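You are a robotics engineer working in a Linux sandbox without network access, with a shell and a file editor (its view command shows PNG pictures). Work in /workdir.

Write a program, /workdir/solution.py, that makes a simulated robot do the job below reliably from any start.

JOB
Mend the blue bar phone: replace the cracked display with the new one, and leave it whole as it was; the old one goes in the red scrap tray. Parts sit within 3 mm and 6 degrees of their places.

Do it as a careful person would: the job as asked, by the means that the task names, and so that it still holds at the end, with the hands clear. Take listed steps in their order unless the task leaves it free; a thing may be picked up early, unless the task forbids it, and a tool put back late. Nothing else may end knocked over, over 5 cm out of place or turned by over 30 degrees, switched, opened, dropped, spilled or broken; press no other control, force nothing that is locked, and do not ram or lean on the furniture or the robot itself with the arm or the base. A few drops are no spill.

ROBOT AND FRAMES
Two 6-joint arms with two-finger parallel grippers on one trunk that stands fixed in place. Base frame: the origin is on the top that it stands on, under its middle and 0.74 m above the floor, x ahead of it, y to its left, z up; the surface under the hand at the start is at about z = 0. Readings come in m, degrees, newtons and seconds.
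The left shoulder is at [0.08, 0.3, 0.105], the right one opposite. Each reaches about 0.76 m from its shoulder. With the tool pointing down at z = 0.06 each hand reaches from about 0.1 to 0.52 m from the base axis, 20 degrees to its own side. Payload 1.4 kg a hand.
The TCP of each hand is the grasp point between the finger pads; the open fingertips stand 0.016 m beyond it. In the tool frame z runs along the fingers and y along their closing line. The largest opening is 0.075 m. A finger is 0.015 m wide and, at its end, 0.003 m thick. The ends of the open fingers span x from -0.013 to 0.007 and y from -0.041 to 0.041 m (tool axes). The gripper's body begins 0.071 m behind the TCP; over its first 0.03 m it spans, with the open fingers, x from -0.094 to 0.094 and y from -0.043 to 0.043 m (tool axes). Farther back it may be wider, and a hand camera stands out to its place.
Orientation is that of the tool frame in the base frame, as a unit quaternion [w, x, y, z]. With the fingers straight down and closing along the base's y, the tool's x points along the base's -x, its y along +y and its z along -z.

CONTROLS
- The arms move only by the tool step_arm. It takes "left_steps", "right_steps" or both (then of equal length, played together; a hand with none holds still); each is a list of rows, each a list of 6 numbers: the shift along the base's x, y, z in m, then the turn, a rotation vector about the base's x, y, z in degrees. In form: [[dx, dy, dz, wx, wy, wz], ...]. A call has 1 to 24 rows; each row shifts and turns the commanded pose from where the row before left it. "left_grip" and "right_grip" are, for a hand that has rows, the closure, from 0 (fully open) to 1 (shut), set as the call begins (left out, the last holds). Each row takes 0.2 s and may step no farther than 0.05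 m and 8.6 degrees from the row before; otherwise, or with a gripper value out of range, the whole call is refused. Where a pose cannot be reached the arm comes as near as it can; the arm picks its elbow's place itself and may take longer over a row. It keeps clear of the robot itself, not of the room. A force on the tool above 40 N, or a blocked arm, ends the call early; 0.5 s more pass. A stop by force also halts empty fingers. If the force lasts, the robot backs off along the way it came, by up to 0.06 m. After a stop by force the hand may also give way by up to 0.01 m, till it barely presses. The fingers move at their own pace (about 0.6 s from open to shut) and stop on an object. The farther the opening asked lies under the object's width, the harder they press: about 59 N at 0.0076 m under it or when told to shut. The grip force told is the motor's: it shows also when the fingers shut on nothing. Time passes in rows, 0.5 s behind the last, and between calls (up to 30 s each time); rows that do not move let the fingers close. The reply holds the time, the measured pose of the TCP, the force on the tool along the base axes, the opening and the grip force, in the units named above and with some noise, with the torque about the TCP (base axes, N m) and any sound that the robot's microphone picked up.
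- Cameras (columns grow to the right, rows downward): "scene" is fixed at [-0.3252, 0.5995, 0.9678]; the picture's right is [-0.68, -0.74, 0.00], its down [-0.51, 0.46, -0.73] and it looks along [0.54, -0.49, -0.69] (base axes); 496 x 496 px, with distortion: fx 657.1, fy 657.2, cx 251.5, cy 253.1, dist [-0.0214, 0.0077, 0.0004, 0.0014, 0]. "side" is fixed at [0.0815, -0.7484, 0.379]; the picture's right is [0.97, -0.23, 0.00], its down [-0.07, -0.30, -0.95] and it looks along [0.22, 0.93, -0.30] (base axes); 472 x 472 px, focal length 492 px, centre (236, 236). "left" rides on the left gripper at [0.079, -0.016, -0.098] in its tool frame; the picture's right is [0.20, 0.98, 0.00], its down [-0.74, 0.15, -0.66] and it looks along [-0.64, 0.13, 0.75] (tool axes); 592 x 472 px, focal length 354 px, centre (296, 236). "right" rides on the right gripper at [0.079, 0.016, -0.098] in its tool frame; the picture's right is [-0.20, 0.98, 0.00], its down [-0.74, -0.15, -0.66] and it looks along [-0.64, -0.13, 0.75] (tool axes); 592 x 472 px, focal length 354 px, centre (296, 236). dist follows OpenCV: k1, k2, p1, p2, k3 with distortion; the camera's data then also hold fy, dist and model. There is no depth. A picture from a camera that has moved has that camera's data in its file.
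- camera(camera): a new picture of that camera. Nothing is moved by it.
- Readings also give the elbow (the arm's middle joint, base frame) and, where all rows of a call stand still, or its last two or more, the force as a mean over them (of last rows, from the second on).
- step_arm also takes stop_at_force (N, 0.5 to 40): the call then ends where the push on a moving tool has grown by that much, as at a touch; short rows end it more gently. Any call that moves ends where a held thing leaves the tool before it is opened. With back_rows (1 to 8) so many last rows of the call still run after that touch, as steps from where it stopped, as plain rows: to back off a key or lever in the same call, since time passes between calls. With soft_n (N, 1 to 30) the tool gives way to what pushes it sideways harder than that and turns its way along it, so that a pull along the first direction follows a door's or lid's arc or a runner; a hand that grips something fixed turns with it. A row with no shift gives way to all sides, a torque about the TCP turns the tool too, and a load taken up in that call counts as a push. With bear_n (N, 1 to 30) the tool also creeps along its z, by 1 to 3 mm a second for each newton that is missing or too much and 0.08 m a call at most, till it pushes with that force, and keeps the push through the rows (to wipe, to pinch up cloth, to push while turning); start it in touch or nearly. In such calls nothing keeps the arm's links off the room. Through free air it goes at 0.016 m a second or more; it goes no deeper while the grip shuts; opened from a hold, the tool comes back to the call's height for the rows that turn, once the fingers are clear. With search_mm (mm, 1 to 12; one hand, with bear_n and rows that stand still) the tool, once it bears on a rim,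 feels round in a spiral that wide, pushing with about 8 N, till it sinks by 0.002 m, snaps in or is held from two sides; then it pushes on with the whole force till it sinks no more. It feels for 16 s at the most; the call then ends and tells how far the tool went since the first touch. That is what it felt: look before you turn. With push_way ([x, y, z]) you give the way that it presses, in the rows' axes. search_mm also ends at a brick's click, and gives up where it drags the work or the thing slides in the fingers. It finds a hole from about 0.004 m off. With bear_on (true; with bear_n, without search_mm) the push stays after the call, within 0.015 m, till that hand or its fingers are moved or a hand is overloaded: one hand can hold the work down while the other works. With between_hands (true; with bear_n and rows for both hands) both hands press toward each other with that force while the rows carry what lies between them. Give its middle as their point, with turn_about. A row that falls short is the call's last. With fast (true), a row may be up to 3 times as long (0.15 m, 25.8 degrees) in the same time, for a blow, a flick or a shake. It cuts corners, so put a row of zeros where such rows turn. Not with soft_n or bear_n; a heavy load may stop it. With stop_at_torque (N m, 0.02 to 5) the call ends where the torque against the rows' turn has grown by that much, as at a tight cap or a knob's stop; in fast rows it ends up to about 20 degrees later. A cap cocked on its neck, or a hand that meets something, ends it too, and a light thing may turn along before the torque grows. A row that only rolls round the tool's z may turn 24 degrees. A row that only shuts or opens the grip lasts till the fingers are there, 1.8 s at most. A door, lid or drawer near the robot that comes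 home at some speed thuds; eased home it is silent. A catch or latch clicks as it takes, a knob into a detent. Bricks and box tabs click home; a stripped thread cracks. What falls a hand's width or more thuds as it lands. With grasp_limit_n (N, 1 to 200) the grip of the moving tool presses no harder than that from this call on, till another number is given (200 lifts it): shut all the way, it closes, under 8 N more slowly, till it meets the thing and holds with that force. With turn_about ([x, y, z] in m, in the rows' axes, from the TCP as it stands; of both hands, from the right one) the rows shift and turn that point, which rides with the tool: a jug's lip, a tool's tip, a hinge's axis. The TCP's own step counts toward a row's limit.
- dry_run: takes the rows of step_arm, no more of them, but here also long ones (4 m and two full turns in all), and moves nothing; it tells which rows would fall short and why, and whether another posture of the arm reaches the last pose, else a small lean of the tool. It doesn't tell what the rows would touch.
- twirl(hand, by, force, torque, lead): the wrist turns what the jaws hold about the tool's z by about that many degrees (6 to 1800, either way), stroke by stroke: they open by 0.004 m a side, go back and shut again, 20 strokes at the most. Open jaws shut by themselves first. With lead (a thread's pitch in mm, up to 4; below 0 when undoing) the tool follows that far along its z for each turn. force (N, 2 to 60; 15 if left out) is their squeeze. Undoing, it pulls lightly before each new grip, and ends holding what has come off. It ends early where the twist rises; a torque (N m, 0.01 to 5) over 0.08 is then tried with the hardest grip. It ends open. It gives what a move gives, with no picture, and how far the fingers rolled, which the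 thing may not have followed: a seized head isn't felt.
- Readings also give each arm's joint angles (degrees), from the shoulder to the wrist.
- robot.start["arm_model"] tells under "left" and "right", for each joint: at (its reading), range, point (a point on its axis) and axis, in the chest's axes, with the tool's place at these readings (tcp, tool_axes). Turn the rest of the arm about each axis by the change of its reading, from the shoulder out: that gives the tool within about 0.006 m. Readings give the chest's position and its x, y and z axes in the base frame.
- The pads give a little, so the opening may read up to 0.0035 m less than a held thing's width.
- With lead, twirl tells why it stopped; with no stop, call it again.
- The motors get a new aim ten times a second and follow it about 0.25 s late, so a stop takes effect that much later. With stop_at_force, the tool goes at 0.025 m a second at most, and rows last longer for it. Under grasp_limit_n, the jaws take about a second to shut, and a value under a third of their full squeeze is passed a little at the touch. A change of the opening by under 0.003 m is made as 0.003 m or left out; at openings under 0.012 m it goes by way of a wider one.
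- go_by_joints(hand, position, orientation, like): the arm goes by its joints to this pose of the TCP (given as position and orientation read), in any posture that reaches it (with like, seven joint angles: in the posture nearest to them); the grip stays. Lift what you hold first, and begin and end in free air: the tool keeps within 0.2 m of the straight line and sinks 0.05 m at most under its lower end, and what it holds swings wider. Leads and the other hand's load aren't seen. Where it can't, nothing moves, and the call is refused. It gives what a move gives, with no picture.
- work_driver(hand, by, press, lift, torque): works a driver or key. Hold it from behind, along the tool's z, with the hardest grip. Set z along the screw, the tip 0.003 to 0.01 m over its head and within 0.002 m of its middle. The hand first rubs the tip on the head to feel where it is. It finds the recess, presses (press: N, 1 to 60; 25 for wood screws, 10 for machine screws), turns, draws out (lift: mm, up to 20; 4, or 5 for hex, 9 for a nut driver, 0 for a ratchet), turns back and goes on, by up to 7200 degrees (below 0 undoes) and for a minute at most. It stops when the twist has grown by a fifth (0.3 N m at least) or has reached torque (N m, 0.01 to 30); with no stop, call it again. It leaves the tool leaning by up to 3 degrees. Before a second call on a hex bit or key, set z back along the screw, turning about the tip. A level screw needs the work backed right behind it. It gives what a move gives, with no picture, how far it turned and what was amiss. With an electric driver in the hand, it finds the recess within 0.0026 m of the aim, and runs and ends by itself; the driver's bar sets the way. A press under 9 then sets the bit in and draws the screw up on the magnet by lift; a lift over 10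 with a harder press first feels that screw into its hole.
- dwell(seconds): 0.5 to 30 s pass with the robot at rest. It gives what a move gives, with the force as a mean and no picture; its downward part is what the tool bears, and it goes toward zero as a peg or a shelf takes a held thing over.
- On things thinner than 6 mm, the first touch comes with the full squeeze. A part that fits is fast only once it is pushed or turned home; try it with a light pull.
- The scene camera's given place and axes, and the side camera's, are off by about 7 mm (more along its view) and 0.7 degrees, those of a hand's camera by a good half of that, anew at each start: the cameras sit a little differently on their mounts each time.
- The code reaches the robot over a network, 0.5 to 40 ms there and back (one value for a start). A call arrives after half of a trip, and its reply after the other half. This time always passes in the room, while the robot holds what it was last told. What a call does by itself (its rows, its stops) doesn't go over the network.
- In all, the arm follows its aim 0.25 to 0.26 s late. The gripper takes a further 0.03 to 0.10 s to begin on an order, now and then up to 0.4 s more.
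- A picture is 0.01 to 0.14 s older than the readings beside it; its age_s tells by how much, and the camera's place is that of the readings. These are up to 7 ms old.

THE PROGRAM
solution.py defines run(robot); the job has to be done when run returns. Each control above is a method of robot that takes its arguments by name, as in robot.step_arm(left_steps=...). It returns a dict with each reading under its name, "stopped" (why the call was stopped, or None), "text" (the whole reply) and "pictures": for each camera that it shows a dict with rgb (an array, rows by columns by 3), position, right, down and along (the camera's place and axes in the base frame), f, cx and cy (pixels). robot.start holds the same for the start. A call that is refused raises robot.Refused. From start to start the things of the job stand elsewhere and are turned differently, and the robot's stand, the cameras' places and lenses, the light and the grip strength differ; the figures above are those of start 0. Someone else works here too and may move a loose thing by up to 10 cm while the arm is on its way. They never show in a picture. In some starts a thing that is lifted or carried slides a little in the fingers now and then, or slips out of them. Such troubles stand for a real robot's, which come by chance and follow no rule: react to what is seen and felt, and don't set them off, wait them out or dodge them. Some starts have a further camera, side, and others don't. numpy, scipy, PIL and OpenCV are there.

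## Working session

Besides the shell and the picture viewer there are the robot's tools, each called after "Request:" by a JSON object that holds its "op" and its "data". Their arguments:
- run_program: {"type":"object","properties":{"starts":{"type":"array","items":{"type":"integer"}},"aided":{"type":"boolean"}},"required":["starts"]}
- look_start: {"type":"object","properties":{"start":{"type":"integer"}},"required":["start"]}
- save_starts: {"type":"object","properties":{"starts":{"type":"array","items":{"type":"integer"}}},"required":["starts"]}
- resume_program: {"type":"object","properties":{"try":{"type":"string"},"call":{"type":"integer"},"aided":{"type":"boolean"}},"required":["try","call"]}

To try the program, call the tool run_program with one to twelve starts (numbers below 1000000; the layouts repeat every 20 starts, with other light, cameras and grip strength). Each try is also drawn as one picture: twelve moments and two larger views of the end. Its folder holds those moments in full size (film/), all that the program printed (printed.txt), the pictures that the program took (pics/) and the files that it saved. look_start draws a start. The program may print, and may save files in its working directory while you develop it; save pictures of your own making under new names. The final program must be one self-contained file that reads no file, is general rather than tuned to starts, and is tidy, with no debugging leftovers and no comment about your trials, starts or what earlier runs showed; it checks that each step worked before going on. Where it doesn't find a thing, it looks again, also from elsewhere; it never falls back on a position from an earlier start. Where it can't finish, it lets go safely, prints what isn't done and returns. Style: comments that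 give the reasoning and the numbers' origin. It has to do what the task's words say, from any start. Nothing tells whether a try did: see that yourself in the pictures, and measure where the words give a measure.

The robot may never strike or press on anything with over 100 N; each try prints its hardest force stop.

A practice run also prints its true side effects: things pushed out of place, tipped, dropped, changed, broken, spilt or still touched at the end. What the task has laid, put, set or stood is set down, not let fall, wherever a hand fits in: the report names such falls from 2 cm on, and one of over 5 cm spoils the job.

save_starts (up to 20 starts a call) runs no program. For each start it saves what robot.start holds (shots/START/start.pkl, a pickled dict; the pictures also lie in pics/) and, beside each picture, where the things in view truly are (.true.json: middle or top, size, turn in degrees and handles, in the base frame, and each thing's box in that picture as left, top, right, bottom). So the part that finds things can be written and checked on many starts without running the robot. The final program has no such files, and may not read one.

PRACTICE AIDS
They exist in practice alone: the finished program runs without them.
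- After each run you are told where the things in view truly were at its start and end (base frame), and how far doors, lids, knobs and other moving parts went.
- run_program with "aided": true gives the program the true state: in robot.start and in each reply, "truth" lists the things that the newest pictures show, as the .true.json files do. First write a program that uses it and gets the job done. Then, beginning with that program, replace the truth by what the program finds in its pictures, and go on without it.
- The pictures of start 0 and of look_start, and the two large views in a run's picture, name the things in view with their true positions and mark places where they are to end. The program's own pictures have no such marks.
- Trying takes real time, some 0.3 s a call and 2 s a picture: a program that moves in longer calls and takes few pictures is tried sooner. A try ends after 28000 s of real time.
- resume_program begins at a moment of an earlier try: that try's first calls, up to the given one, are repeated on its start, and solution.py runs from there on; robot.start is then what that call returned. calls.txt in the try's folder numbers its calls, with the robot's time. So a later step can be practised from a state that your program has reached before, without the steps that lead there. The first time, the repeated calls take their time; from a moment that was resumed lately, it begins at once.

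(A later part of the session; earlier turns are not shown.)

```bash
        part.put(self.table, at_height(pose(*part.pose[:3, 3], bearing(part.pose[:3, 0])), goal[2, 3]), LEVEL)
        self.must_see(picture, part)

    def misfit(self, picture, part):
        """How far a part is from its seat, along the phone's axes."""
        self.must_see(picture, self.phone)
        self.must_see(picture, part)
        return offset(part.pose, self.phone.pose @ part.seat)

    def insert(self, arm, part):
        """Put a part into its seat. Display and cover have half a millimetre of play and nothing that guides them in,
        and friction bends each descent. But it bends it alike each time, so a miss tells how to aim the next."""
        seat = self.phone.pose @ part.seat
        self.carry(arm, part, seat @ inv(part.local), seat @ inv(part.local))
        self.misfit(arm.photo(), part)
        aim, height = np.zeros(6), part.hover + 3
        arm.move(seat @ pose(z=height + 2) @ inv(part.local), pace=12, settle=True)
        self.misfit(arm.photo(), part)
        for _ in range(12):
            arm.move(seat @ twist(aim) @ pose(z=height) @ inv(part.local), pace=12, settle=True)
            self.touch_down(arm, height)
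            miss = self.misfit(arm.photo(), part)
            if miss[2] < (2.5 if part.snaps else .8) and norm(miss[3:5]) < 2 and norm(miss[:2]) < 1.5:
                break
            aim -= .8 * miss * [1, 1, 0, 0, 0, 1]
            arm.lift(height + arm.lag, 4)
        else:
            raise Mishap(f'the {part.name} does not go in')
        if part.snaps:
            arm.sounds = ''
            while 'snap' not in arm.sounds:
                if arm.force[2] > 33 or arm.lag > 60:
                    raise Mishap(f'the {part.name} does not snap in')
                arm.lift(-4, 2)
        miss = self.misfit(self.release(arm, part), part)
        if abs(miss[2]) > .9 or norm(miss[3:5]) > 2 or norm(miss[:2]) > 1.5:
            raise Mishap(f'the {part.name} does not sit right')
        part.put(self.phone, seat, FIXED)

    # ------------------------------------------------------------ the order of things

    def to_do(self):
        """The parts that are not yet where they next belong, each with that place."""
        if not self.old.lost and self.old.base is self.table:
            inside = apply(inv(self.tray.pose), self.old.pose[:3, 3])
            if outside(BIN_IN, inside) < -17 and inside[2] < 9:
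                self.old.put(self.tray, self.old.pose, FIXED)
        steps = [(self.frame, self.phone), (self.cover, self.phone)]
        if self.new.base is not self.phone:
            steps[:0] = [(self.cover, self.table), (self.frame, self.table), (self.old, self.tray),
                         (self.new, self.phone)]
        return [(part, place) for part, place in steps if part.base is not place or part.lost or part.freedom is ASKEW]

    def advance(self, part, destination):
        """One step toward having the part at its destination: find it, pick it up, or put it down."""
        held = next((other for other in self.parts if other.base in self.arms), None)
        if held and held.base.width < held.base.load - 3:   # it has slipped out, and lies somewhere below
            held.base.load = 0
            held.put(self.table, at_height(held.pose, 0), ASKEW)
            held.lost = True
            return
        if held and (held is not part or destination.lost):
            part, destination = held, self.table
        for thing in (part, destination):
            if thing.lost:
                return self.inspect(thing, 140, 3) or self.search(thing)
        arm, grasp, support, goal = self.plan(part, destination)
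        if not held:
            self.pick(arm, part, grasp)
        elif support is self.phone:
            self.insert(arm, part)
        else:
            self.lay(arm, part, support, goal)

    def mend(self):
        for picture in self.search(self.phone, self.new, self.tray):
            self.note(picture)
        for _ in range(50):                                 # twelve steps do it if nothing goes wrong
            steps = self.to_do()
            if not steps:
                return
            try:
                self.advance(*steps[0])
            except Mishap as mishap:
                print('trying again:', mishap)
        raise Failure('too many steps went wrong')

    def withdraw(self):
        for arm in list(self.out):
            self.park(arm)


def run(robot):
    job = Job(robot)
    try:
        job.mend()
        print('done')
    except (Failure, Mishap, robot.Refused) as trouble:
        print('not done:', trouble)
    job.withdraw()
E
python3 - <<'E'
p='/workdir/dev/src/c_vision.py'; s=open(p).read()
s=s.replace('''        steps = (np.arange(cells) - cells // 2) * cell
        points = middle + np.dstack([*np.meshgrid(steps, steps, indexing='ij'), np.zeros((cells, cells))])
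''','''        points = grid(middle, cells, cell)
''')
open(p,'w').write(s)
p='/workdir/dev/src/a_geom.py'; s=open(p).read()
s=s.replace('''def outside(box''','''def grid(middle, cells, cell):
    """A level square of points round middle."""
    steps = (np.arange(cells) - cells // 2) * cell
    return middle + np.dstack([*np.meshgrid(steps, steps, indexing='ij'), np.zeros((cells, cells))])


def outside(box''')
open(p,'w').write(s)
E
cat > src/z_debug.py <<'E'


# ---- debug layer (never part of the final file)
import pickle, time, traceback
np.set_printoptions(suppress=True, linewidth=200, precision=1)
_L = open('log.txt', 'w'); _P = open('pics.pkl', 'wb'); _S = dict(n=0, calls=0, truth={}, clock=0, job=None, fits=[])
def log(*a): print('%4d %5.0f' % (_S['calls'], _S['clock']), *a, file=_L, flush=True)
def v(x, d=1): return '[' + ' '.join('%.*f' % (d, a) for a in x) + ']'
def tp(T): return '(%.0f %.0f %.1f y%.0f t%.1f)' % (*T[:3, 3], wrap(bearing(T[:3, 1]) - 90), np.degrees(np.arccos(min(1, abs(T[2, 2])))))
_NAMES = {'phone': 'rear housing', 'tray': 'red scrap tray', 'cover': 'blue front cover', 'frame': 'steel inner frame'}
def _tr(thing):
    t = _S['truth'].get(_NAMES.get(thing.name, thing.name))
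    return '' if not t else 'true(%.0f %.0f %.0f y%.0f t%.0f)' % (t['centre'][0] * 1e3, t['centre'][1] * 1e3, t['foot_top_z'][0] * 1e3, wrap(t['yaw'] + 90), t['tilt'])
class _Robot:
    def __init__(s, r): s.r = r; s.start = r.start; s.Refused = r.Refused
    def __getattr__(s, k):
        def f(**kw):
            _S['calls'] += 1; r = getattr(s.r, k)(**kw); _S['clock'] = r.get('clock', _S['clock'])
            for t in r.get('truth') or []:
                if 'centre' in t: _S['truth'][t['name']] = t
            odd = [l[:160] for l in r['text'].splitlines() if l.startswith('heard') or 'short by' in l]
            if odd or r.get('stopped'): log('   !!', r.get('stopped'), odd[:2])
            if k == 'camera': _S['n'] += 1; _S['data'] = r['pictures'][kw['camera']]
            return r
        return f
def _state():
    return {t.name: (t.pose, getattr(t.base, 'name', getattr(t.base, 'side', None)), t.freedom, t.lost) for t in _S['job'].things}
_pi = Picture.__init__
def _init(s, data, camera, arm=None):
    _pi(s, data, camera, arm); s.n = _S['n']
    if data is _S.get('data'):
        d = dict(n=s.n, pic=dict(data, rgb=cv2.imencode('.png', data['rgb'])[1]), state=_state(), truth=dict(_S['truth']), side='scene')
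        if arm: d.update(side=arm.side, read=arm.read.copy(), error=arm.error.copy(), mount=arm.mount.copy(), width=arm.width)
        pickle.dump(d, _P); _P.flush()
Picture.__init__ = _init
_sg = Bench.sighting
def _sighting(s, *a):
    r = _sg(s, *a); _S['fits'].append(r); return r
Bench.sighting = _sighting
_see = Bench.see
def _seen(s, picture, thing, *a, **k):
    _S['fits'] = []; e = picture.arm.error.copy(); ok = _see(s, picture, thing, *a, **k); F = _S['fits']
    b = max(F, key=lambda f: f.score); alt = max([f.score for f in F if norm(minus(f.seen, b.seen)) > 3] + [0])
    log('   #%d see %s %s %.2f/%.2f/%d' % (picture.n, thing.name[:7], 'ok' if ok else 'NO', b.score, alt, len(F)),
        *(('in hand', v(offset(thing.local, DOWN))) if thing.freedom is HELD else (tp(thing.pose), 'derr', v(picture.arm.error - e), _tr(thing))))
    return ok
Bench.see = _seen
def _wrap(cls, name, after=None):
    f = getattr(cls, name); static = isinstance(cls.__dict__[name], staticmethod)
    def d(x): return tp(x) if isinstance(x, np.ndarray) and x.shape == (4, 4) else getattr(x, 'name', getattr(x, 'side', '%.1f' % x if isinstance(x, (int, float)) else ''))
    def g(*a, **k):
        if not after: log(name, *map(d, a))
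        r = f(*a, **k)
        if after: log('  ', name, after(r, *a))
        return r
    setattr(cls, name, staticmethod(g) if static else g)
for _n in ('pick', 'lay', 'insert'): _wrap(Job, _n)
for _n in ('inspect', 'tour', 'identify', 'park'): _wrap(Bench, _n)
_wrap(Job, 'plan', lambda r, *a: '%s grasp%s -> %s %s' % (r[0].side, tp(r[1]), r[2].name, tp(r[3])))
_wrap(Job, 'misfit', lambda r, *a: v(r, 2))
_wrap(Job, 'touch_down', lambda r, arm, *a: 'lag %.1f f %s' % (arm.lag, v(arm.force)))
_wrap(Arm, 'grip', lambda r, arm, *a: '%s -> %.1f at %s' % (v(a), arm.width, tp(arm.pose)))
_wrap(Arm, 'calibrate', lambda r, arm, *a: '%s %s' % (arm.calibrated, v(arm.mount[:3, 3])))
_ji = Job.__init__
def _jinit(s, robot): _ji(s, robot); _S['job'] = s
Job.__init__ = _jinit
_mi = Mishap.__init__
def _minit(s, *a): _mi(s, *a); log('MISHAP', *a)
Mishap.__init__ = _minit
_run = run
def run(robot):
    t = time.time()
    try: _run(_Robot(robot))
    except Exception: log(traceback.format_exc()); print(traceback.format_exc()[-600:])
    print('calls %d pics %d clock %.0f cpu %.0f real %.0f' % (_S['calls'], _S['n'], _S['clock'], time.process_time(), time.time() - t))
    j = _S['job']; np.save('map.npy', j.clutter / j.evidence); _L.close(); _P.close()
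E
cat > build.sh <<'E'
#!/bin/sh
cd /workdir/dev/src
cat a_geom.py b_models.py c_vision.py d_arm.py e_bench.py f_job.py > /workdir/solution.py
[ "$1" = debug ] && cat z_debug.py >> /workdir/solution.py
python3 -m py_compile /workdir/solution.py && wc -l /workdir/solution.py
E
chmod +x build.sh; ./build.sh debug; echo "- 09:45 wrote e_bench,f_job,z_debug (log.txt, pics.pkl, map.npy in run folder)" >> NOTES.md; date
```

```text
1123 /workdir/solution.py
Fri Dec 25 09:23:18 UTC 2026
```

Request:
{"op": "run_program", "data": {"starts": [0,1], "aided": true}}

```text
start 0: the program ran to its end; ended at 868 s after 463 calls; force stops 0; side effects: none; picture: runs/017_start0/film.png
truly, at the start (base frame, m): new display middle [0.388, 0.01, 0.003], turned 46.0 degrees; call key strip middle [0.35, -0.13, 0.026], turned -90.0 degrees; number keypad middle [0.32, -0.13, 0.026], turned -90.0 degrees; rear housing middle [0.356, -0.13, 0.014], turned -90.0 degrees; steel inner frame middle [0.356, -0.13, 0.02], turned -90.0 degrees; blue front cover middle [0.356, -0.13, 0.023], turned -90.0 degrees; cracked display middle [0.38, -0.13, 0.019], turned -90.0 degrees; scrap tray top [0.218, 0.088, 0.004], turned -115.0 degrees; gold phone body middle [0.296, -0.53, 0.004], turned -90.0 degrees; red scrap tray middle [0.218, 0.088, 0.01], turned -115.0 degrees; red pressure plate middle [0.451, -0.57, 0.017], turned 0.0 degrees; screen press leaflet middle [0.619, -0.545, 0.133], turned -90.0 degrees; bar phone leaflet middle [0.617, 0.025, 0.133], turned -89.0 degrees; new white screen middle [0.296, -0.62, 0.015], turned -90.0 degrees; screen rest middle [0.296, -0.62, 0.007], turned -90.0 degrees
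truly, at the end (base frame, m): new display middle [0.38, -0.129, 0.019], turned -90.0 degrees; earpiece middle [0.408, -0.13, 0.025], turned -90.0 degrees; call key strip middle [0.35, -0.13, 0.026], turned -90.0 degrees; number keypad middle [0.32, -0.13, 0.026], turned -90.0 degrees; rear housing middle [0.356, -0.13, 0.014], turned -90.0 degrees; steel inner frame middle [0.356, -0.13, 0.02], turned -90.0 degrees; blue front cover middle [0.356, -0.13, 0.023], turned -90.0 degrees; cracked display middle [0.213, 0.07, 0.007], turned -25.0 degrees; scrap tray top [0.218, 0.088, 0.004], turned -115.0 degrees; gold phone body middle [0.296, -0.53, 0.004], turned -90.0 degrees; new white screen middle [0.296, -0.62, 0.015], turned -90.0 degrees; screen rest middle [0.296, -0.62, 0.007], turned -90.0 degrees; red scrap tray middle [0.218, 0.088, 0.01], turned -115.0 degrees; red pressure plate middle [0.451, -0.57, 0.017], turned 0.0 degrees
trying again: the tray is not where it was
trying again: the tray is not where it was
trying again: the tray is not where it was
trying again: the tray is not where it was
trying again: the tray is not where it was
trying again: the tray is not where it was
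trying again: the cracked display has moved
trying again: the tray is not where it was
trying again: the tray is not where it was
done
calls 463 pics 145 clock 868 cpu 49 real 1010

start 1: the program ran to its end; ended at 433 s after 225 calls; force stops 0; side effects: none; picture: runs/017_start1/film.png
truly, at the start (base frame, m): new display middle [0.304, 0.087, 0.003], turned 87.0 degrees; call key strip middle [0.35, -0.08, 0.026], turned -90.0 degrees; number keypad middle [0.32, -0.08, 0.026], turned -90.0 degrees; rear housing middle [0.356, -0.08, 0.014], turned -90.0 degrees; steel inner frame middle [0.356, -0.08, 0.02], turned -90.0 degrees; blue front cover middle [0.356, -0.08, 0.023], turned -90.0 degrees; cracked display middle [0.38, -0.08, 0.019], turned -90.0 degrees; scrap tray top [0.235, 0.214, 0.004], turned -122.0 degrees; red scrap tray middle [0.235, 0.214, 0.01], turned -122.0 degrees; gold phone body middle [0.296, -0.48, 0.004], turned -90.0 degrees; red pressure plate middle [0.451, -0.52, 0.017], turned 0.0 degrees; screen press leaflet middle [0.619, -0.495, 0.133], turned -90.0 degrees; new white screen middle [0.296, -0.57, 0.015], turned -90.0 degrees; screen rest middle [0.296, -0.57, 0.007], turned -90.0 degrees; bar phone leaflet middle [0.619, -0.019, 0.133], turned -91.0 degrees
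truly, at the end (base frame, m): new display middle [0.304, 0.087, 0.003], turned 87.0 degrees; earpiece middle [0.167, -0.004, 0.009], turned -60.0 degrees; call key strip middle [0.116, -0.033, 0.01], turned -60.0 degrees; number keypad middle [0.091, -0.048, 0.01], turned -60.0 degrees; rear housing middle [0.356, -0.08, 0.014], turned -90.0 degrees; steel inner frame middle [0.122, -0.03, 0.004], turned -60.0 degrees; blue front cover middle [0.283, -0.182, 0.006], turned -90.0 degrees; cracked display middle [0.38, -0.08, 0.019], turned -90.0 degrees; gold phone body middle [0.296, -0.48, 0.004], turned -90.0 degrees; new white screen middle [0.296, -0.57, 0.015], turned -90.0 degrees; red scrap tray middle [0.235, 0.214, 0.01], turned -122.0 degrees; screen rest middle [0.296, -0.57, 0.007], turned -90.0 degrees; red pressure plate middle [0.451, -0.52, 0.017], turned 0.0 degrees; screen press leaflet middle [0.619, -0.495, 0.133], turned -90.0 degrees
trying again: the phone is not where it was
trying again: the phone is not where it was
trying again: the phone is not where it was
trying again: the phone is not where it was
trying again: the phone is not where it was
trying again: the phone is not where it was
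trying again: the phone is not where it was
trying again: the phone is not where it was
trying again: the phone is not where it was
trying again: the phone is not where it was
trying again: the phone is not where it was
trying again: the phone is not where it was
trying again: the phone is not where it was
trying again: the phone is not where it was
trying again: the phone is not where it was
trying again: the phone is not where it was
trying again: the phone is not where it was
trying again: the phone is not where it was
trying again: the phone is not where it was
trying again: the phone is not where it was
trying again: the phone is not where it was
trying again: the phone is not where it was
trying again: the phone is not where it was
trying again: the phone is not where it was
trying again: the phone is not where it was
trying again: the phone is not where it was
trying again: the phone is not where it was
trying again: the phone is not where it was
trying again: the phone is not where it was
trying again: the phone is not where it was
trying again: the phone is not where it was
trying again: the phone is not where it was
trying again: the phone is not where it was
trying again: the phone is not where it was
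trying again: the phone is not where it was
trying again: the phone is not where it was
trying again: the phone is not where it was
trying again: the phone is not where it was
trying again: the phone is not where it was
trying again: the phone is not where it was
trying again: the phone is not where it was
trying again: the phone is not where it was
trying again: the phone is not where it was
trying again: the phone is not where it was
trying again: the phone is not where it was
trying again: the phone is not where it was
not done: too many steps went wrong
calls 225 pics 76 clock 432 cpu 136 real 532
```

```bash
cd /workdir; cut -c1-170 runs/017_start0/log.txt | head -150
```

```text
   0     0 tour  
   0     0 park  right
   1     5 park  left
   3    11    grip [75.0] -> 74.9 at (192 -401 144.0 y-35 t0.4)
  17    32    calibrate True [74.3 14.6 -89.8]
  17    32 park  right
  19    39    grip [75.0] -> 74.9 at (191 401 144.9 y34 t0.3)
  33    60    calibrate True [79.4 -16.7 -101.6]
  33    60 park  left
  35    66 identify   phone
  35    66 inspect  phone 0.0 2.0
  37    80    #16 see phone ok 0.86/0.49/4 (363 -134 0.0 y-2 t0.0) derr [1.8 1.3 1.9 1.5 1.1 -3.7] true(356 -130 8 y0 t0)
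  37    80 identify   new display
  37    80 inspect  new display 45.0 2.0
  39    88    #17 see new dis ok 0.98/0.75/13 (395 4 0.0 y135 t0.0) derr [0.3 -0.8 -2.6 -1.2 0.3 0.3] true(388 10 0 y136 t0)
  39    88 identify   tray
  39    88 inspect  tray 45.0 2.0
  41    96    #18 see tray ok 0.84/0.39/2 (230 97 0.0 y-117 t0.0) derr [0.6 1.6 -6.1 1.5 -0.5 -0.0] true(218 88 0 y-25 t0)
  41    96    plan right grasp(-0 0 20.5 y0 t0.0) -> table (331 -238 0.0 y-2 t0.0)
  41    96 pick  right cover (-0 0 20.5 y0 t0.0)
  43   104    grip [70.1] -> 70.0 at (335 -149 92.5 y-2 t0.1)
  44   104    #19 see phone ok 1.00/0.39/7 (363 -134 0.0 y-2 t0.0) derr [1.4 -4.9 8.4 -0.2 0.2 -0.1] true(356 -130 8 y0 t0)
  46   107    #20 see phone ok 0.96/0.00/1 (363 -134 0.0 y-2 t0.0) derr [0.2 -1.5 -0.7 -0.2 0.1 0.0] true(356 -130 8 y0 t0)
  48   110    #21 see phone ok 0.90/0.00/1 (363 -134 0.0 y-2 t0.0) derr [0.6 -1.1 0.0 -0.1 -0.1 -0.2] true(356 -130 8 y0 t0)
  50   113    #22 see phone ok 0.91/0.00/1 (363 -134 0.0 y-2 t0.0) derr [-0.2 -0.1 -0.2 0.1 -0.0 -0.0] true(356 -130 8 y0 t0)
  52   116    #23 see phone ok 0.89/0.00/1 (363 -134 0.0 y-2 t0.0) derr [-0.1 0.2 -0.1 -0.0 0.0 -0.0] true(356 -130 8 y0 t0)
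  53   118    grip [0.0 45.0] -> 55.3 at (362 -134 36.2 y-2 t0.3)
  54   119    !! None ['heard: pop']
  55   119    #24 see cover ok 0.86/0.51/5 in hand [0.2 -0.1 -19.8 0.5 0.3 0.3]
  55   119    plan right grasp(-0 0 19.8 y-0 t0.5) -> table (331 -238 0.0 y-2 t0.0)
  55   119 lay  right cover table (331 -238 0.0 y-2 t0.0)
  57   123    #25 see cover ok 0.95/0.00/1 in hand [0.5 0.0 -20.1 0.1 0.1 -0.1]
  60   129    touch_down lag 4.8 f [0.4 0.5 1.8]
  62   132    grip [64.3] -> 64.4 at (331 -238 20.0 y-1 t0.5)
  65   134    #26 see cover ok 0.99/0.00/1 (332 -239 0.0 y-2 t0.0) derr [0.6 1.2 1.1 0.6 -0.4 0.1] true(325 -232 0 y1 t0)
  65   134    plan right grasp(-10 0 18.3 y0 t0.0) -> table (292 -25 0.0 y-2 t0.0)
  65   134 pick  right frame (-10 0 18.3 y0 t0.0)
  67   140    grip [65.3] -> 64.4 at (325 -148 90.6 y-2 t0.1)
  68   140    #27 see phone ok 0.99/0.00/1 (363 -134 0.0 y-2 t0.0) derr [-1.5 2.0 -0.1 -0.3 0.3 0.2] true(356 -130 8 y0 t0)
  70   143    #28 see phone ok 0.96/0.00/1 (363 -134 0.0 y-2 t0.0) derr [0.7 -2.1 -0.2 -0.2 0.0 -0.1] true(356 -130 8 y0 t0)
  72   146    #29 see phone ok 0.94/0.00/1 (363 -134 0.0 y-2 t0.0) derr [0.3 -0.8 -0.1 0.1 0.1 -0.1] true(356 -130 8 y0 t0)
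  74   149    #30 see phone ok 0.94/0.00/1 (363 -134 0.0 y-2 t0.0) derr [-0.1 0.4 -0.2 -0.0 0.0 0.2] true(356 -130 8 y0 t0)
  76   152    #31 see phone ok 0.94/0.00/1 (363 -134 0.0 y-2 t0.0) derr [0.1 -0.2 -0.0 -0.0 -0.1 -0.1] true(356 -130 8 y0 t0)
  78   154    #32 see phone ok 0.95/0.00/1 (363 -134 0.0 y-2 t0.0) derr [0.4 -0.4 0.1 0.0 0.1 -0.1] true(356 -130 8 y0 t0)
  79   156    grip [0.0 45.0] -> 50.4 at (353 -134 34.9 y-2 t0.1)
  80   158    !! None ['heard: pop']
  81   158    #33 see frame ok 0.97/0.00/1 in hand [10.0 -0.1 -18.4 -0.0 0.0 0.1]
  81   158    plan right grasp(-10 0 18.4 y-0 t0.0) -> table (292 -25 0.0 y-2 t0.0)
  81   158 lay  right frame table (292 -25 0.0 y-2 t0.0)
  83   162    #34 see frame ok 0.98/0.00/1 in hand [10.0 -0.1 -18.4 -0.0 0.0 0.1]
  86   168    touch_down lag 6.4 f [-0.5 0.4 2.3]
  88   171    grip [59.4] -> 59.2 at (282 -24 20.0 y-2 t0.3)
  91   173    #35 see frame ok 0.65/0.44/49 (301 -28 0.0 y-2 t0.0) derr [-0.8 -0.5 -1.2 -0.9 0.7 0.3] true(285 -22 0 y0 t0)
  91   173    plan right grasp(-0 0 18.9 y0 t0.0) -> tray (230 97 4.0 y63 t0.0)
  91   173 pick  right cracked display (-0 0 18.9 y0 t0.0)
  93   181    grip [53.6] -> 53.2 at (361 -147 90.3 y-2 t0.3)
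  94   181    #36 see phone ok 0.97/0.31/3 (363 -134 0.0 y-2 t0.0) derr [-0.1 2.0 1.7 1.0 -0.7 0.1] true(356 -130 8 y0 t0)
  96   184    #37 see phone ok 0.93/0.00/1 (363 -134 0.0 y-2 t0.0) derr [1.0 -2.0 -0.8 0.0 0.2 -0.3] true(356 -130 8 y0 t0)
  98   187    #38 see phone ok 0.93/0.00/1 (363 -134 0.0 y-2 t0.0) derr [-0.3 -0.3 -0.1 -0.0 -0.1 -0.1] true(356 -130 8 y0 t0)
 100   189    #39 see phone ok 0.93/0.00/1 (363 -134 0.0 y-2 t0.0) derr [0.2 -0.0 0.2 -0.1 0.0 0.0] true(356 -130 8 y0 t0)
 101   192    grip [0.0 22.0] -> 39.2 at (387 -135 35.3 y-2 t0.3)
 103   194    #40 see cracked ok 0.98/0.00/1 in hand [-0.1 -0.1 -17.9 0.7 -0.2 -0.1]
 103   194    plan right grasp(0 0 17.9 y0 t0.8) -> tray (230 97 4.0 y63 t0.0)
 103   194 lay  right cracked display tray (230 97 4.0 y63 t0.0)
 106   200    #41 see tray NO 0.57/0.49/5 (230 97 0.0 y-117 t0.0) derr [0.0 0.0 0.0 0.0 0.0 0.0] true(218 88 0 y-25 t0)
 106   200 MISHAP the tray is not where it was
 106   200    plan right grasp(0 0 17.9 y0 t0.8) -> table (163 -70 0.0 y63 t0.0)
 106   200 lay  right cracked display table (163 -70 0.0 y63 t0.0)
 108   204    #42 see cracked ok 0.95/0.00/1 in hand [-0.2 -0.0 -17.8 0.8 -0.1 -0.2]
 111   210    touch_down lag 8.8 f [0.0 0.0 6.1]
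 113   212    grip [48.2] -> 48.3 at (163 -69 22.0 y63 t0.6)
 116   215    #43 see cracked ok 1.00/0.00/1 (163 -73 0.0 y63 t0.0) derr [-0.7 -1.0 -4.2 -1.0 0.3 0.1] true(155 -69 0 y65 t0)
 116   215 inspect  tray 140.0 3.0
 118   221    grip [75.0] -> 74.9 at (172 -7 134.9 y60 t0.4)
 119   221    #44 see tray ok 0.82/0.52/5 (231 88 0.0 y-117 t0.0) derr [0.4 1.3 -2.9 1.5 -0.5 -0.1] true(218 88 0 y-25 t0)
 119   221    plan left grasp(0 0 18.9 y-90 t0.0) -> tray (231 88 4.0 y33 t0.0)
 119   221 pick  left cracked display (0 0 18.9 y-90 t0.0)
 119   221 park  right
 124   239    grip [57.9] -> 58.1 at (156 -43 72.9 y-27 t0.5)
 125   239    #45 see cracked ok 0.99/0.75/17 (143 -83 0.0 y64 t0.0) derr [-3.1 3.4 -2.6 2.7 2.5 -0.2] true(155 -69 0 y65 t0)
 127   243    #46 see cracked ok 1.00/0.00/1 (142 -83 0.0 y65 t0.0) derr [-0.3 1.1 -1.2 0.6 0.3 0.0] true(155 -69 0 y65 t0)
 129   245    #47 see cracked ok 0.99/0.00/1 (142 -84 0.0 y64 t0.0) derr [-0.2 0.4 -0.1 0.2 0.1 0.0] true(155 -69 0 y65 t0)
 131   248    #48 see cracked ok 1.00/0.00/1 (142 -84 0.0 y64 t0.0) derr [0.2 -0.1 -0.0 -0.0 -0.2 -0.0] true(155 -69 0 y65 t0)
 133   251    #49 see cracked ok 0.99/0.00/1 (142 -83 0.0 y64 t0.0) derr [0.1 0.2 0.0 0.1 -0.0 -0.0] true(155 -69 0 y65 t0)
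 135   253    #50 see cracked ok 0.98/0.00/1 (143 -83 0.0 y65 t0.0) derr [-0.0 -0.1 -0.2 -0.0 -0.0 -0.0] true(155 -69 0 y65 t0)
 136   256    grip [0.0 22.0] -> 43.0 at (140 -84 17.6 y-26 t0.2)
 138   257    #51 see cracked ok 0.99/0.00/1 in hand [1.4 -0.1 -17.7 -0.1 0.3 90.4]
 138   257    plan left grasp(0 1 17.7 y-90 t0.3) -> tray (231 88 4.0 y33 t0.0)
 138   257 lay  left cracked display tray (231 88 4.0 y33 t0.0)
 141   265    #52 see tray NO 0.30/0.26/5 (231 88 0.0 y-117 t0.0) derr [0.0 0.0 0.0 0.0 0.0 0.0] true(218 88 0 y-25 t0)
 141   265 MISHAP the tray is not where it was
 141   265    plan left grasp(0 1 17.7 y-90 t0.3) -> table (130 -7 0.0 y33 t0.0)
 141   265 lay  left cracked display table (130 -7 0.0 y33 t0.0)
 143   271    #53 see cracked ok 0.85/0.00/1 in hand [1.3 -0.1 -17.6 0.2 0.4 90.4]
 146   277    touch_down lag 4.2 f [-0.6 0.0 3.6]
 148   279    grip [52.0] -> 52.2 at (128 -6 17.0 y-57 t0.4)
 151   282    #54 see cracked ok 1.00/0.00/1 (131 -7 0.0 y33 t0.0) derr [0.1 -0.8 1.2 -0.3 -0.3 -0.1] true(142 8 0 y34 t0)
 151   282 inspect  tray 140.0 3.0
 151   282 park  left
 156   297    #55 see tray ok 0.82/0.81/5 (232 88 0.0 y63 t0.0) derr [-0.1 -0.1 -0.8 0.1 -0.2 0.0] true(218 88 0 y-25 t0)
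 156   297    plan left grasp(0 0 18.9 y-90 t0.0) -> tray (232 88 4.0 y33 t0.0)
 156   297 pick  left cracked display (0 0 18.9 y-90 t0.0)
 156   297 park  right
 161   314    grip [57.9] -> 58.1 at (124 23 74.9 y-56 t0.1)
 162   314    #56 see cracked ok 1.00/0.00/1 (130 -7 0.0 y34 t0.0) derr [-0.1 -0.1 0.2 -0.1 0.2 0.0] true(142 8 0 y34 t0)
 164   318    #57 see cracked ok 0.97/0.00/1 (129 -7 0.0 y33 t0.0) derr [-0.0 0.3 -0.3 0.1 0.2 0.1] true(142 8 0 y34 t0)
 166   320    #58 see cracked ok 0.96/0.00/1 (129 -7 0.0 y33 t0.0) derr [-0.3 0.2 0.1 0.1 0.2 0.0] true(142 8 0 y34 t0)
 168   323    #59 see cracked ok 0.94/0.00/1 (129 -7 0.0 y34 t0.0) derr [0.0 -0.1 0.0 -0.1 -0.0 -0.0] true(142 8 0 y34 t0)
 170   326    #60 see cracked ok 0.95/0.00/1 (129 -7 0.0 y34 t0.0) derr [-0.1 0.1 0.0 0.1 0.1 0.0] true(142 8 0 y34 t0)
 171   328    grip [0.0 22.0] -> 43.0 at (129 -7 18.8 y-56 t0.2)
 173   330    #61 see cracked ok 0.91/0.00/1 in hand [0.0 -0.1 -18.6 -0.1 0.1 89.9]
 173   330    plan left grasp(0 0 18.6 y-90 t0.1) -> tray (232 88 4.0 y33 t0.0)
 173   330 lay  left cracked display tray (232 88 4.0 y33 t0.0)
 175   335    #62 see tray NO 0.29/0.29/5 (232 88 0.0 y63 t0.0) derr [0.0 0.0 0.0 0.0 0.0 0.0] true(218 88 0 y-25 t0)
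 175   335 MISHAP the tray is not where it was
 175   335    plan left grasp(0 0 18.6 y-90 t0.1) -> table (364 74 0.0 y34 t0.0)
 175   335 lay  left cracked display table (364 74 0.0 y34 t0.0)
 177   340    #63 see cracked ok 0.99/0.00/1 in hand [-0.0 -0.1 -18.6 -0.1 -0.1 89.8]
 180   346    touch_down lag 5.3 f [0.8 0.7 3.0]
 182   349    grip [52.0] -> 52.2 at (363 72 19.2 y-57 t0.5)
 185   351    #64 see cracked ok 0.99/0.00/1 (362 69 0.0 y34 t0.0) derr [-1.1 -3.7 0.1 -2.7 0.9 0.2] true(368 80 0 y34 t0)
 185   351 inspect  tray 140.0 3.0
 185   351 park  left
 190   366    #65 see tray ok 0.90/0.31/5 (233 89 0.0 y64 t0.0) derr [0.7 0.7 -3.5 0.6 -0.5 0.0] true(218 88 0 y-25 t0)
 190   366    plan left grasp(0 0 18.9 y-90 t0.0) -> tray (233 89 4.0 y34 t0.0)
 190   366 pick  left cracked display (0 0 18.9 y-90 t0.0)
 190   366 park  right
 195   383    grip [57.9] -> 58.1 at (338 85 74.8 y-57 t0.3)
 196   383    #66 see cracked ok 0.99/0.00/1 (362 69 0.0 y34 t0.0) derr [-0.2 -0.0 0.5 0.0 0.0 -0.0] true(368 80 0 y34 t0)
 198   387    #67 see cracked ok 0.99/0.00/1 (361 69 0.0 y34 t0.0) derr [-0.3 0.2 -0.3 0.1 0.3 0.1] true(368 80 0 y34 t0)
 200   389    #68 see cracked ok 1.00/0.00/1 (361 68 0.0 y34 t0.0) derr [0.0 0.0 0.2 -0.0 0.0 0.0] true(368 80 0 y34 t0)
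 202   392    #69 see cracked ok 0.99/0.00/1 (361 68 0.0 y34 t0.0) derr [-0.1 0.2 0.1 0.1 0.1 0.0] true(368 80 0 y34 t0)
 203   395    grip [0.0 22.0] -> 43.0 at (362 69 19.3 y-56 t0.3)
 205   397    #70 see cracked ok 0.99/0.00/1 in hand [-0.0 -0.2 -19.2 -0.3 0.1 89.9]
 205   397    plan left grasp(0 -0 19.2 y-90 t0.3) -> tray (233 89 4.0 y34 t0.0)
 205   397 lay  left cracked display tray (233 89 4.0 y34 t0.0)
 207   401    #71 see tray NO 0.35/0.29/5 (233 89 0.0 y64 t0.0) derr [0.0 0.0 0.0 0.0 0.0 0.0] true(218 88 0 y-25 t0)
 207   401 MISHAP the tray is not where it was
 207   401    plan left grasp(0 -0 19.2 y-90 t0.3) -> table (349 131 0.0 y34 t0.0)
 207   401 lay  left cracked display table (349 131 0.0 y34 t0.0)
 209   406    #72 see cracked ok 0.99/0.00/1 in hand [-0.1 -0.2 -19.1 -0.4 0.1 89.9]
 212   411    touch_down lag 4.7 f [-0.4 0.6 2.9]
 214   414    grip [52.0] -> 52.2 at (349 131 19.1 y-56 t0.4)
 217   416    #73 see cracked ok 1.00/0.00/1 (349 129 0.0 y34 t0.0) derr [0.9 -1.0 -0.5 -0.8 -0.5 0.1] true(354 140 0 y34 t0)
 217   416 inspect  tray 140.0 3.0
 219   422    grip [75.0] -> 74.9 at (193 159 135.2 y-60 t0.2)
 220   422    #74 see tray ok 0.77/0.34/5 (215 73 0.0 y-115 t0.0) derr [0.9 1.1 2.6 0.7 -1.0 -0.3] true(218 88 0 y-25 t0)
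 220   422    plan left grasp(0 0 18.9 y-90 t0.0) -> tray (215 73 4.0 y35 t0.0)
 220   422 pick  left cracked display (0 0 18.9 y-90 t0.0)
 222   428    grip [57.9] -> 58.1 at (322 144 75.9 y-57 t0.2)
```

View /workdir/runs/017_start0/film.png

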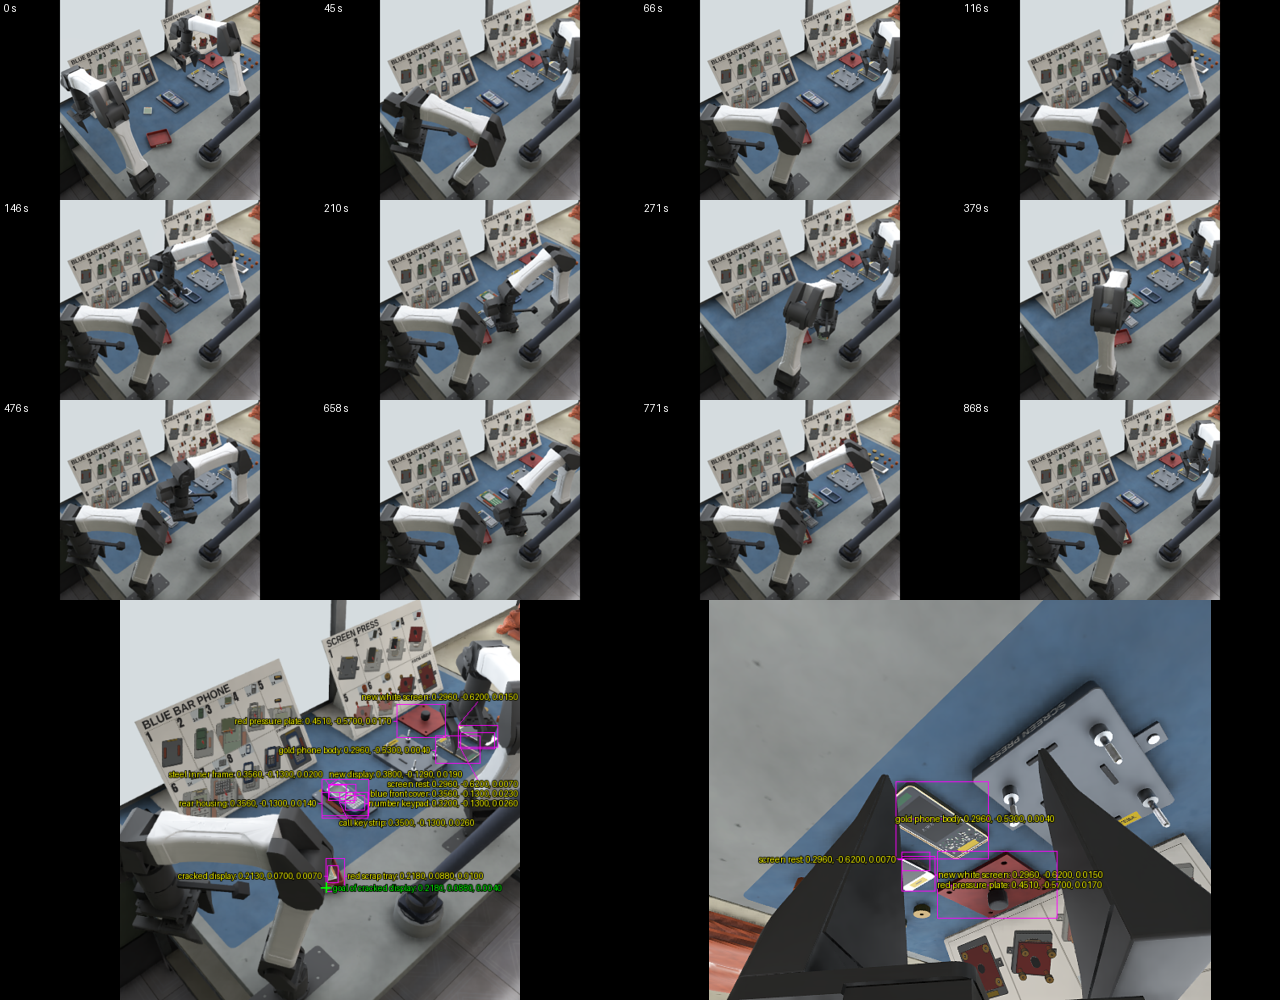

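```bash
cd /workdir; grep -n "insert" runs/017_start0/log.txt; awk '/pick  .* new display/{f=1} f' runs/017_start0/log.txt | grep -v "see phone ok 0.9\|see .* ok \(0.9\|1.0\).*true(" | cut -c1-150 | head -90; echo; grep -v "see .* ok \(0.9\|1.0\)" runs/017_start1/log.txt | cut -c1-150 | sed -n 10,42p
```

```text
270: 378   730 insert  right new display
295: 404   775 insert  right frame
320: 432   817 insert  right cover
 365   706 pick  right new display (-0 0 18.9 y0 t0.0)
 368   716    grip [53.6] -> 53.9 at (371 -15 75.9 y135 t0.2)
 371   719    #119 see new dis ok 0.68/0.55/49 (399 3 0.0 y136 t0.0) derr [4.4 -2.0 -1.4 -1.3 -3.6 0.2] true(388 10 0 y136 t0)
 373   722    #120 see new dis ok 0.66/0.46/49 (400 3 0.0 y136 t0.0) derr [1.7 -0.8 1.3 -0.5 -1.2 0.0] true(388 10 0 y136 t0)
 375   726    #121 see new dis ok 0.63/0.46/49 (400 3 0.0 y136 t0.0) derr [-0.2 0.1 -0.5 0.1 0.2 -0.0] true(388 10 0 y136 t0)
 376   729    grip [0.0 22.0] -> 39.2 at (400 2 18.5 y136 t0.1)
 378   730    #122 see new dis ok 1.00/0.00/1 in hand [1.6 -0.2 -19.4 -1.7 4.3 -1.0]
 378   730    plan right grasp(-3 -0 19.2 y1 t4.6) -> phone (387 -135 16.3 y-2 t0.0)
 378   730 insert  right new display
 381   741    #123 see new dis ok 0.95/0.00/1 in hand [1.8 -0.2 -19.5 -1.9 4.1 -1.1]
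 381   741    misfit [-5.68 5.36 19.71 2.29 4.17 -0.63]
 383   744    #124 see new dis ok 0.99/0.00/1 in hand [1.6 -0.2 -19.4 -1.8 4.2 -0.9]
 383   744    misfit [-1.20 -0.59 5.80 0.22 0.47 0.15]
 386   751    touch_down lag 5.6 f [-0.5 0.1 1.4]
 387   751    #125 see new dis ok 0.92/0.00/1 in hand [1.7 -0.2 -19.5 -1.9 4.3 -1.0]
 387   751    misfit [-0.16 0.54 0.49 0.03 -0.16 0.07]
 389   754    grip [48.2] -> 47.9 at (384 -135 36.2 y-1 t4.8)
 392   756    misfit [-0.09 0.51 0.30 -0.53 0.38 0.02]
 392   756    plan right grasp(-10 0 18.3 y0 t0.0) -> phone (363 -134 16.3 y-2 t0.0)
 392   756 pick  right frame (-10 0 18.3 y0 t0.0)
 394   762    grip [65.3] -> 65.1 at (272 -52 75.3 y-2 t0.1)
 402   774    grip [0.0 45.0] -> 50.4 at (281 -24 18.4 y-2 t0.1)
 404   775    #131 see frame ok 0.94/0.00/1 in hand [10.4 -0.3 -18.6 0.5 -0.1 0.0]
 404   775    plan right grasp(-10 0 18.6 y-0 t0.5) -> phone (363 -134 16.3 y-2 t0.0)
 404   775 insert  right frame
 406   779    #132 see phone ok 0.87/0.00/1 (363 -134 0.0 y-2 t0.0) derr [0.0 2.3 1.6 0.6 -0.0 0.0] true(356 -130 8 y0 t0)
 406   779    #132 see frame ok 0.95/0.00/1 in hand [10.4 -0.2 -18.5 0.5 -0.1 0.0]
 406   779    misfit [-1.00 1.76 17.27 0.77 -0.23 0.10]
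 408   782    #133 see phone ok 0.86/0.00/1 (363 -134 0.0 y-2 t0.0) derr [0.7 -1.1 -0.1 0.0 0.4 -0.3] true(356 -130 8 y0 t0)
 408   782    #133 see frame ok 0.90/0.00/1 in hand [10.4 -0.2 -18.6 0.6 -0.1 0.0]
 408   782    misfit [-0.54 -0.68 10.88 0.23 0.55 -0.03]
 411   788    touch_down lag 5.7 f [0.3 0.9 3.9]
 412   788    #134 see frame ok 0.88/0.00/1 in hand [10.6 -0.0 -19.0 -0.5 -0.4 -0.3]
 412   788    misfit [0.00 -0.10 0.81 -1.23 -0.91 -0.20]
 417   795    !! None ['heard: snap']
 419   798    grip [59.4] -> 59.2 at (352 -134 33.4 y-2 t1.3)
 422   801    #135 see phone ok 0.82/0.52/49 (363 -134 0.0 y-2 t0.0) derr [-0.6 2.7 -0.3 0.0 0.1 0.1] true(356 -130 8 y0 t0)
 422   801    misfit [0.33 0.12 -0.77 -0.66 0.02 -0.22]
 422   801    plan right grasp(-0 0 20.5 y0 t0.0) -> phone (363 -134 16.1 y-2 t0.0)
 422   801 pick  right cover (-0 0 20.5 y0 t0.0)
 424   808    grip [70.1] -> 70.3 at (303 -245 77.1 y-2 t0.3)
 430   816    grip [0.0 45.0] -> 55.3 at (331 -235 20.1 y-1 t0.2)
 432   817    #139 see cover ok 0.92/0.00/1 in hand [1.3 -0.2 -19.7 0.1 -0.0 0.0]
 432   817    plan right grasp(-1 0 19.7 y-0 t0.1) -> phone (363 -134 16.1 y-2 t0.0)
 432   817 insert  right cover
 434   821    #140 see cover ok 0.93/0.00/1 in hand [0.8 0.0 -19.2 0.1 0.2 -0.2]
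 434   821    misfit [-2.16 -0.75 24.31 0.37 0.74 0.40]
 436   824    #141 see cover ok 0.90/0.00/1 in hand [0.8 0.0 -19.2 0.1 0.3 -0.2]
 436   824    misfit [-0.94 -0.14 11.72 0.13 0.57 -0.25]
 439   830    touch_down lag 11.3 f [2.6 0.8 6.7]
 440   830    #142 see cover ok 0.93/0.00/1 in hand [0.9 -0.0 -19.4 -0.0 0.8 -0.2]
 440   830    misfit [-0.69 0.40 6.64 0.04 0.28 -0.10]
 444   838    touch_down lag 11.6 f [2.3 1.7 7.3]
 445   838    #143 see cover ok 0.91/0.00/1 in hand [0.8 -0.0 -19.3 -0.0 1.0 -0.2]
 445   838    misfit [-0.15 1.31 6.83 0.20 0.30 0.00]
 449   846    touch_down lag 7.1 f [1.1 0.3 4.4]
 450   846    #144 see cover ok 0.95/0.00/1 in hand [0.8 -0.0 -19.3 -0.0 1.0 -0.2]
 450   846    misfit [0.29 -0.30 1.70 0.38 -0.11 0.06]
 456   854    !! None ['heard: snap']
 458   858    grip [64.3] -> 64.4 at (362 -134 35.8 y-2 t2.3)
 461   860    misfit [-0.21 -0.28 0.59 0.64 0.32 0.14]
 461   860 park  right

  35    65 identify   phone
  35    65 inspect  phone 0.0 2.0
  38    82 identify   new display
  38    82 inspect  new display 45.0 2.0
  40    90 identify   tray
  40    90 inspect  tray 45.0 2.0
  42    98    #18 see tray ok 0.85/0.59/2 (237 228 0.0 y-120 t0.0) derr [0.8 0.0 1.5 1.3 -1.0 0.2] true(235 214 0 y-32 t0)
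  42    98    plan right grasp(-0 0 20.5 y0 t0.0) -> table (286 -175 0.0 y0 t0.0)
  42    98 pick  right cover (-0 0 20.5 y0 t0.0)
  44   105    grip [70.1] -> 70.0 at (335 -90 91.8 y1 t0.2)
  50   114    grip [0.0 45.0] -> 55.4 at (360 -74 35.9 y0 t0.2)
  51   116    !! None ['heard: pop']
  52   116    #22 see cover ok 0.87/0.00/1 in hand [-0.2 0.0 -19.5 0.3 0.2 0.2]
  52   116    plan right grasp(0 0 19.5 y-0 t0.4) -> table (286 -175 0.0 y0 t0.0)
  52   116 lay  right cover table (286 -175 0.0 y0 t0.0)
  57   125    touch_down lag 3.9 f [0.0 -0.4 3.1]
  59   128    grip [64.4] -> 64.4 at (286 -175 18.4 y0 t0.2)
  62   131    plan right grasp(-10 0 18.3 y0 t0.0) -> table (121 -25 0.0 y30 t0.0)
  62   131 pick  right frame (-10 0 18.3 y0 t0.0)
  64   136    grip [65.3] -> 64.4 at (326 -94 90.0 y1 t0.4)
  70   145    grip [0.0 45.0] -> 50.3 at (350 -74 34.5 y0 t0.1)
  71   146    !! None ['heard: pop']
  72   146    plan right grasp(-10 0 18.3 y-0 t0.1) -> table (121 -25 0.0 y30 t0.0)
  72   146 lay  right frame table (121 -25 0.0 y30 t0.0)
  77   157    touch_down lag 7.1 f [0.4 0.6 5.6]
  79   160    grip [59.3] -> 59.3 at (113 -29 20.7 y30 t0.2)
  82   162    plan left grasp(0 5 19.6 y-90 t20.0) -> tray (237 228 4.0 y30 t0.0)
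  82   162 pick  left cracked display (0 5 19.6 y-90 t20.0)
  82   162 park  right
  87   183    grip [57.9] -> 58.0 at (363 -46 91.1 y-90 t20.2)
  88   183    #31 see phone NO 0.25/0.22/49 (360 -74 0.0 y0 t0.0) derr [0.0 0.0 0.0 0.0 0.0 0.0] true(356 -80 8 y0 t0)
  88   183 MISHAP the phone is not where it was
  88   183    plan left grasp(0 5 19.6 y-90 t20.0) -> tray (237 228 4.0 y30 t0.0)
```

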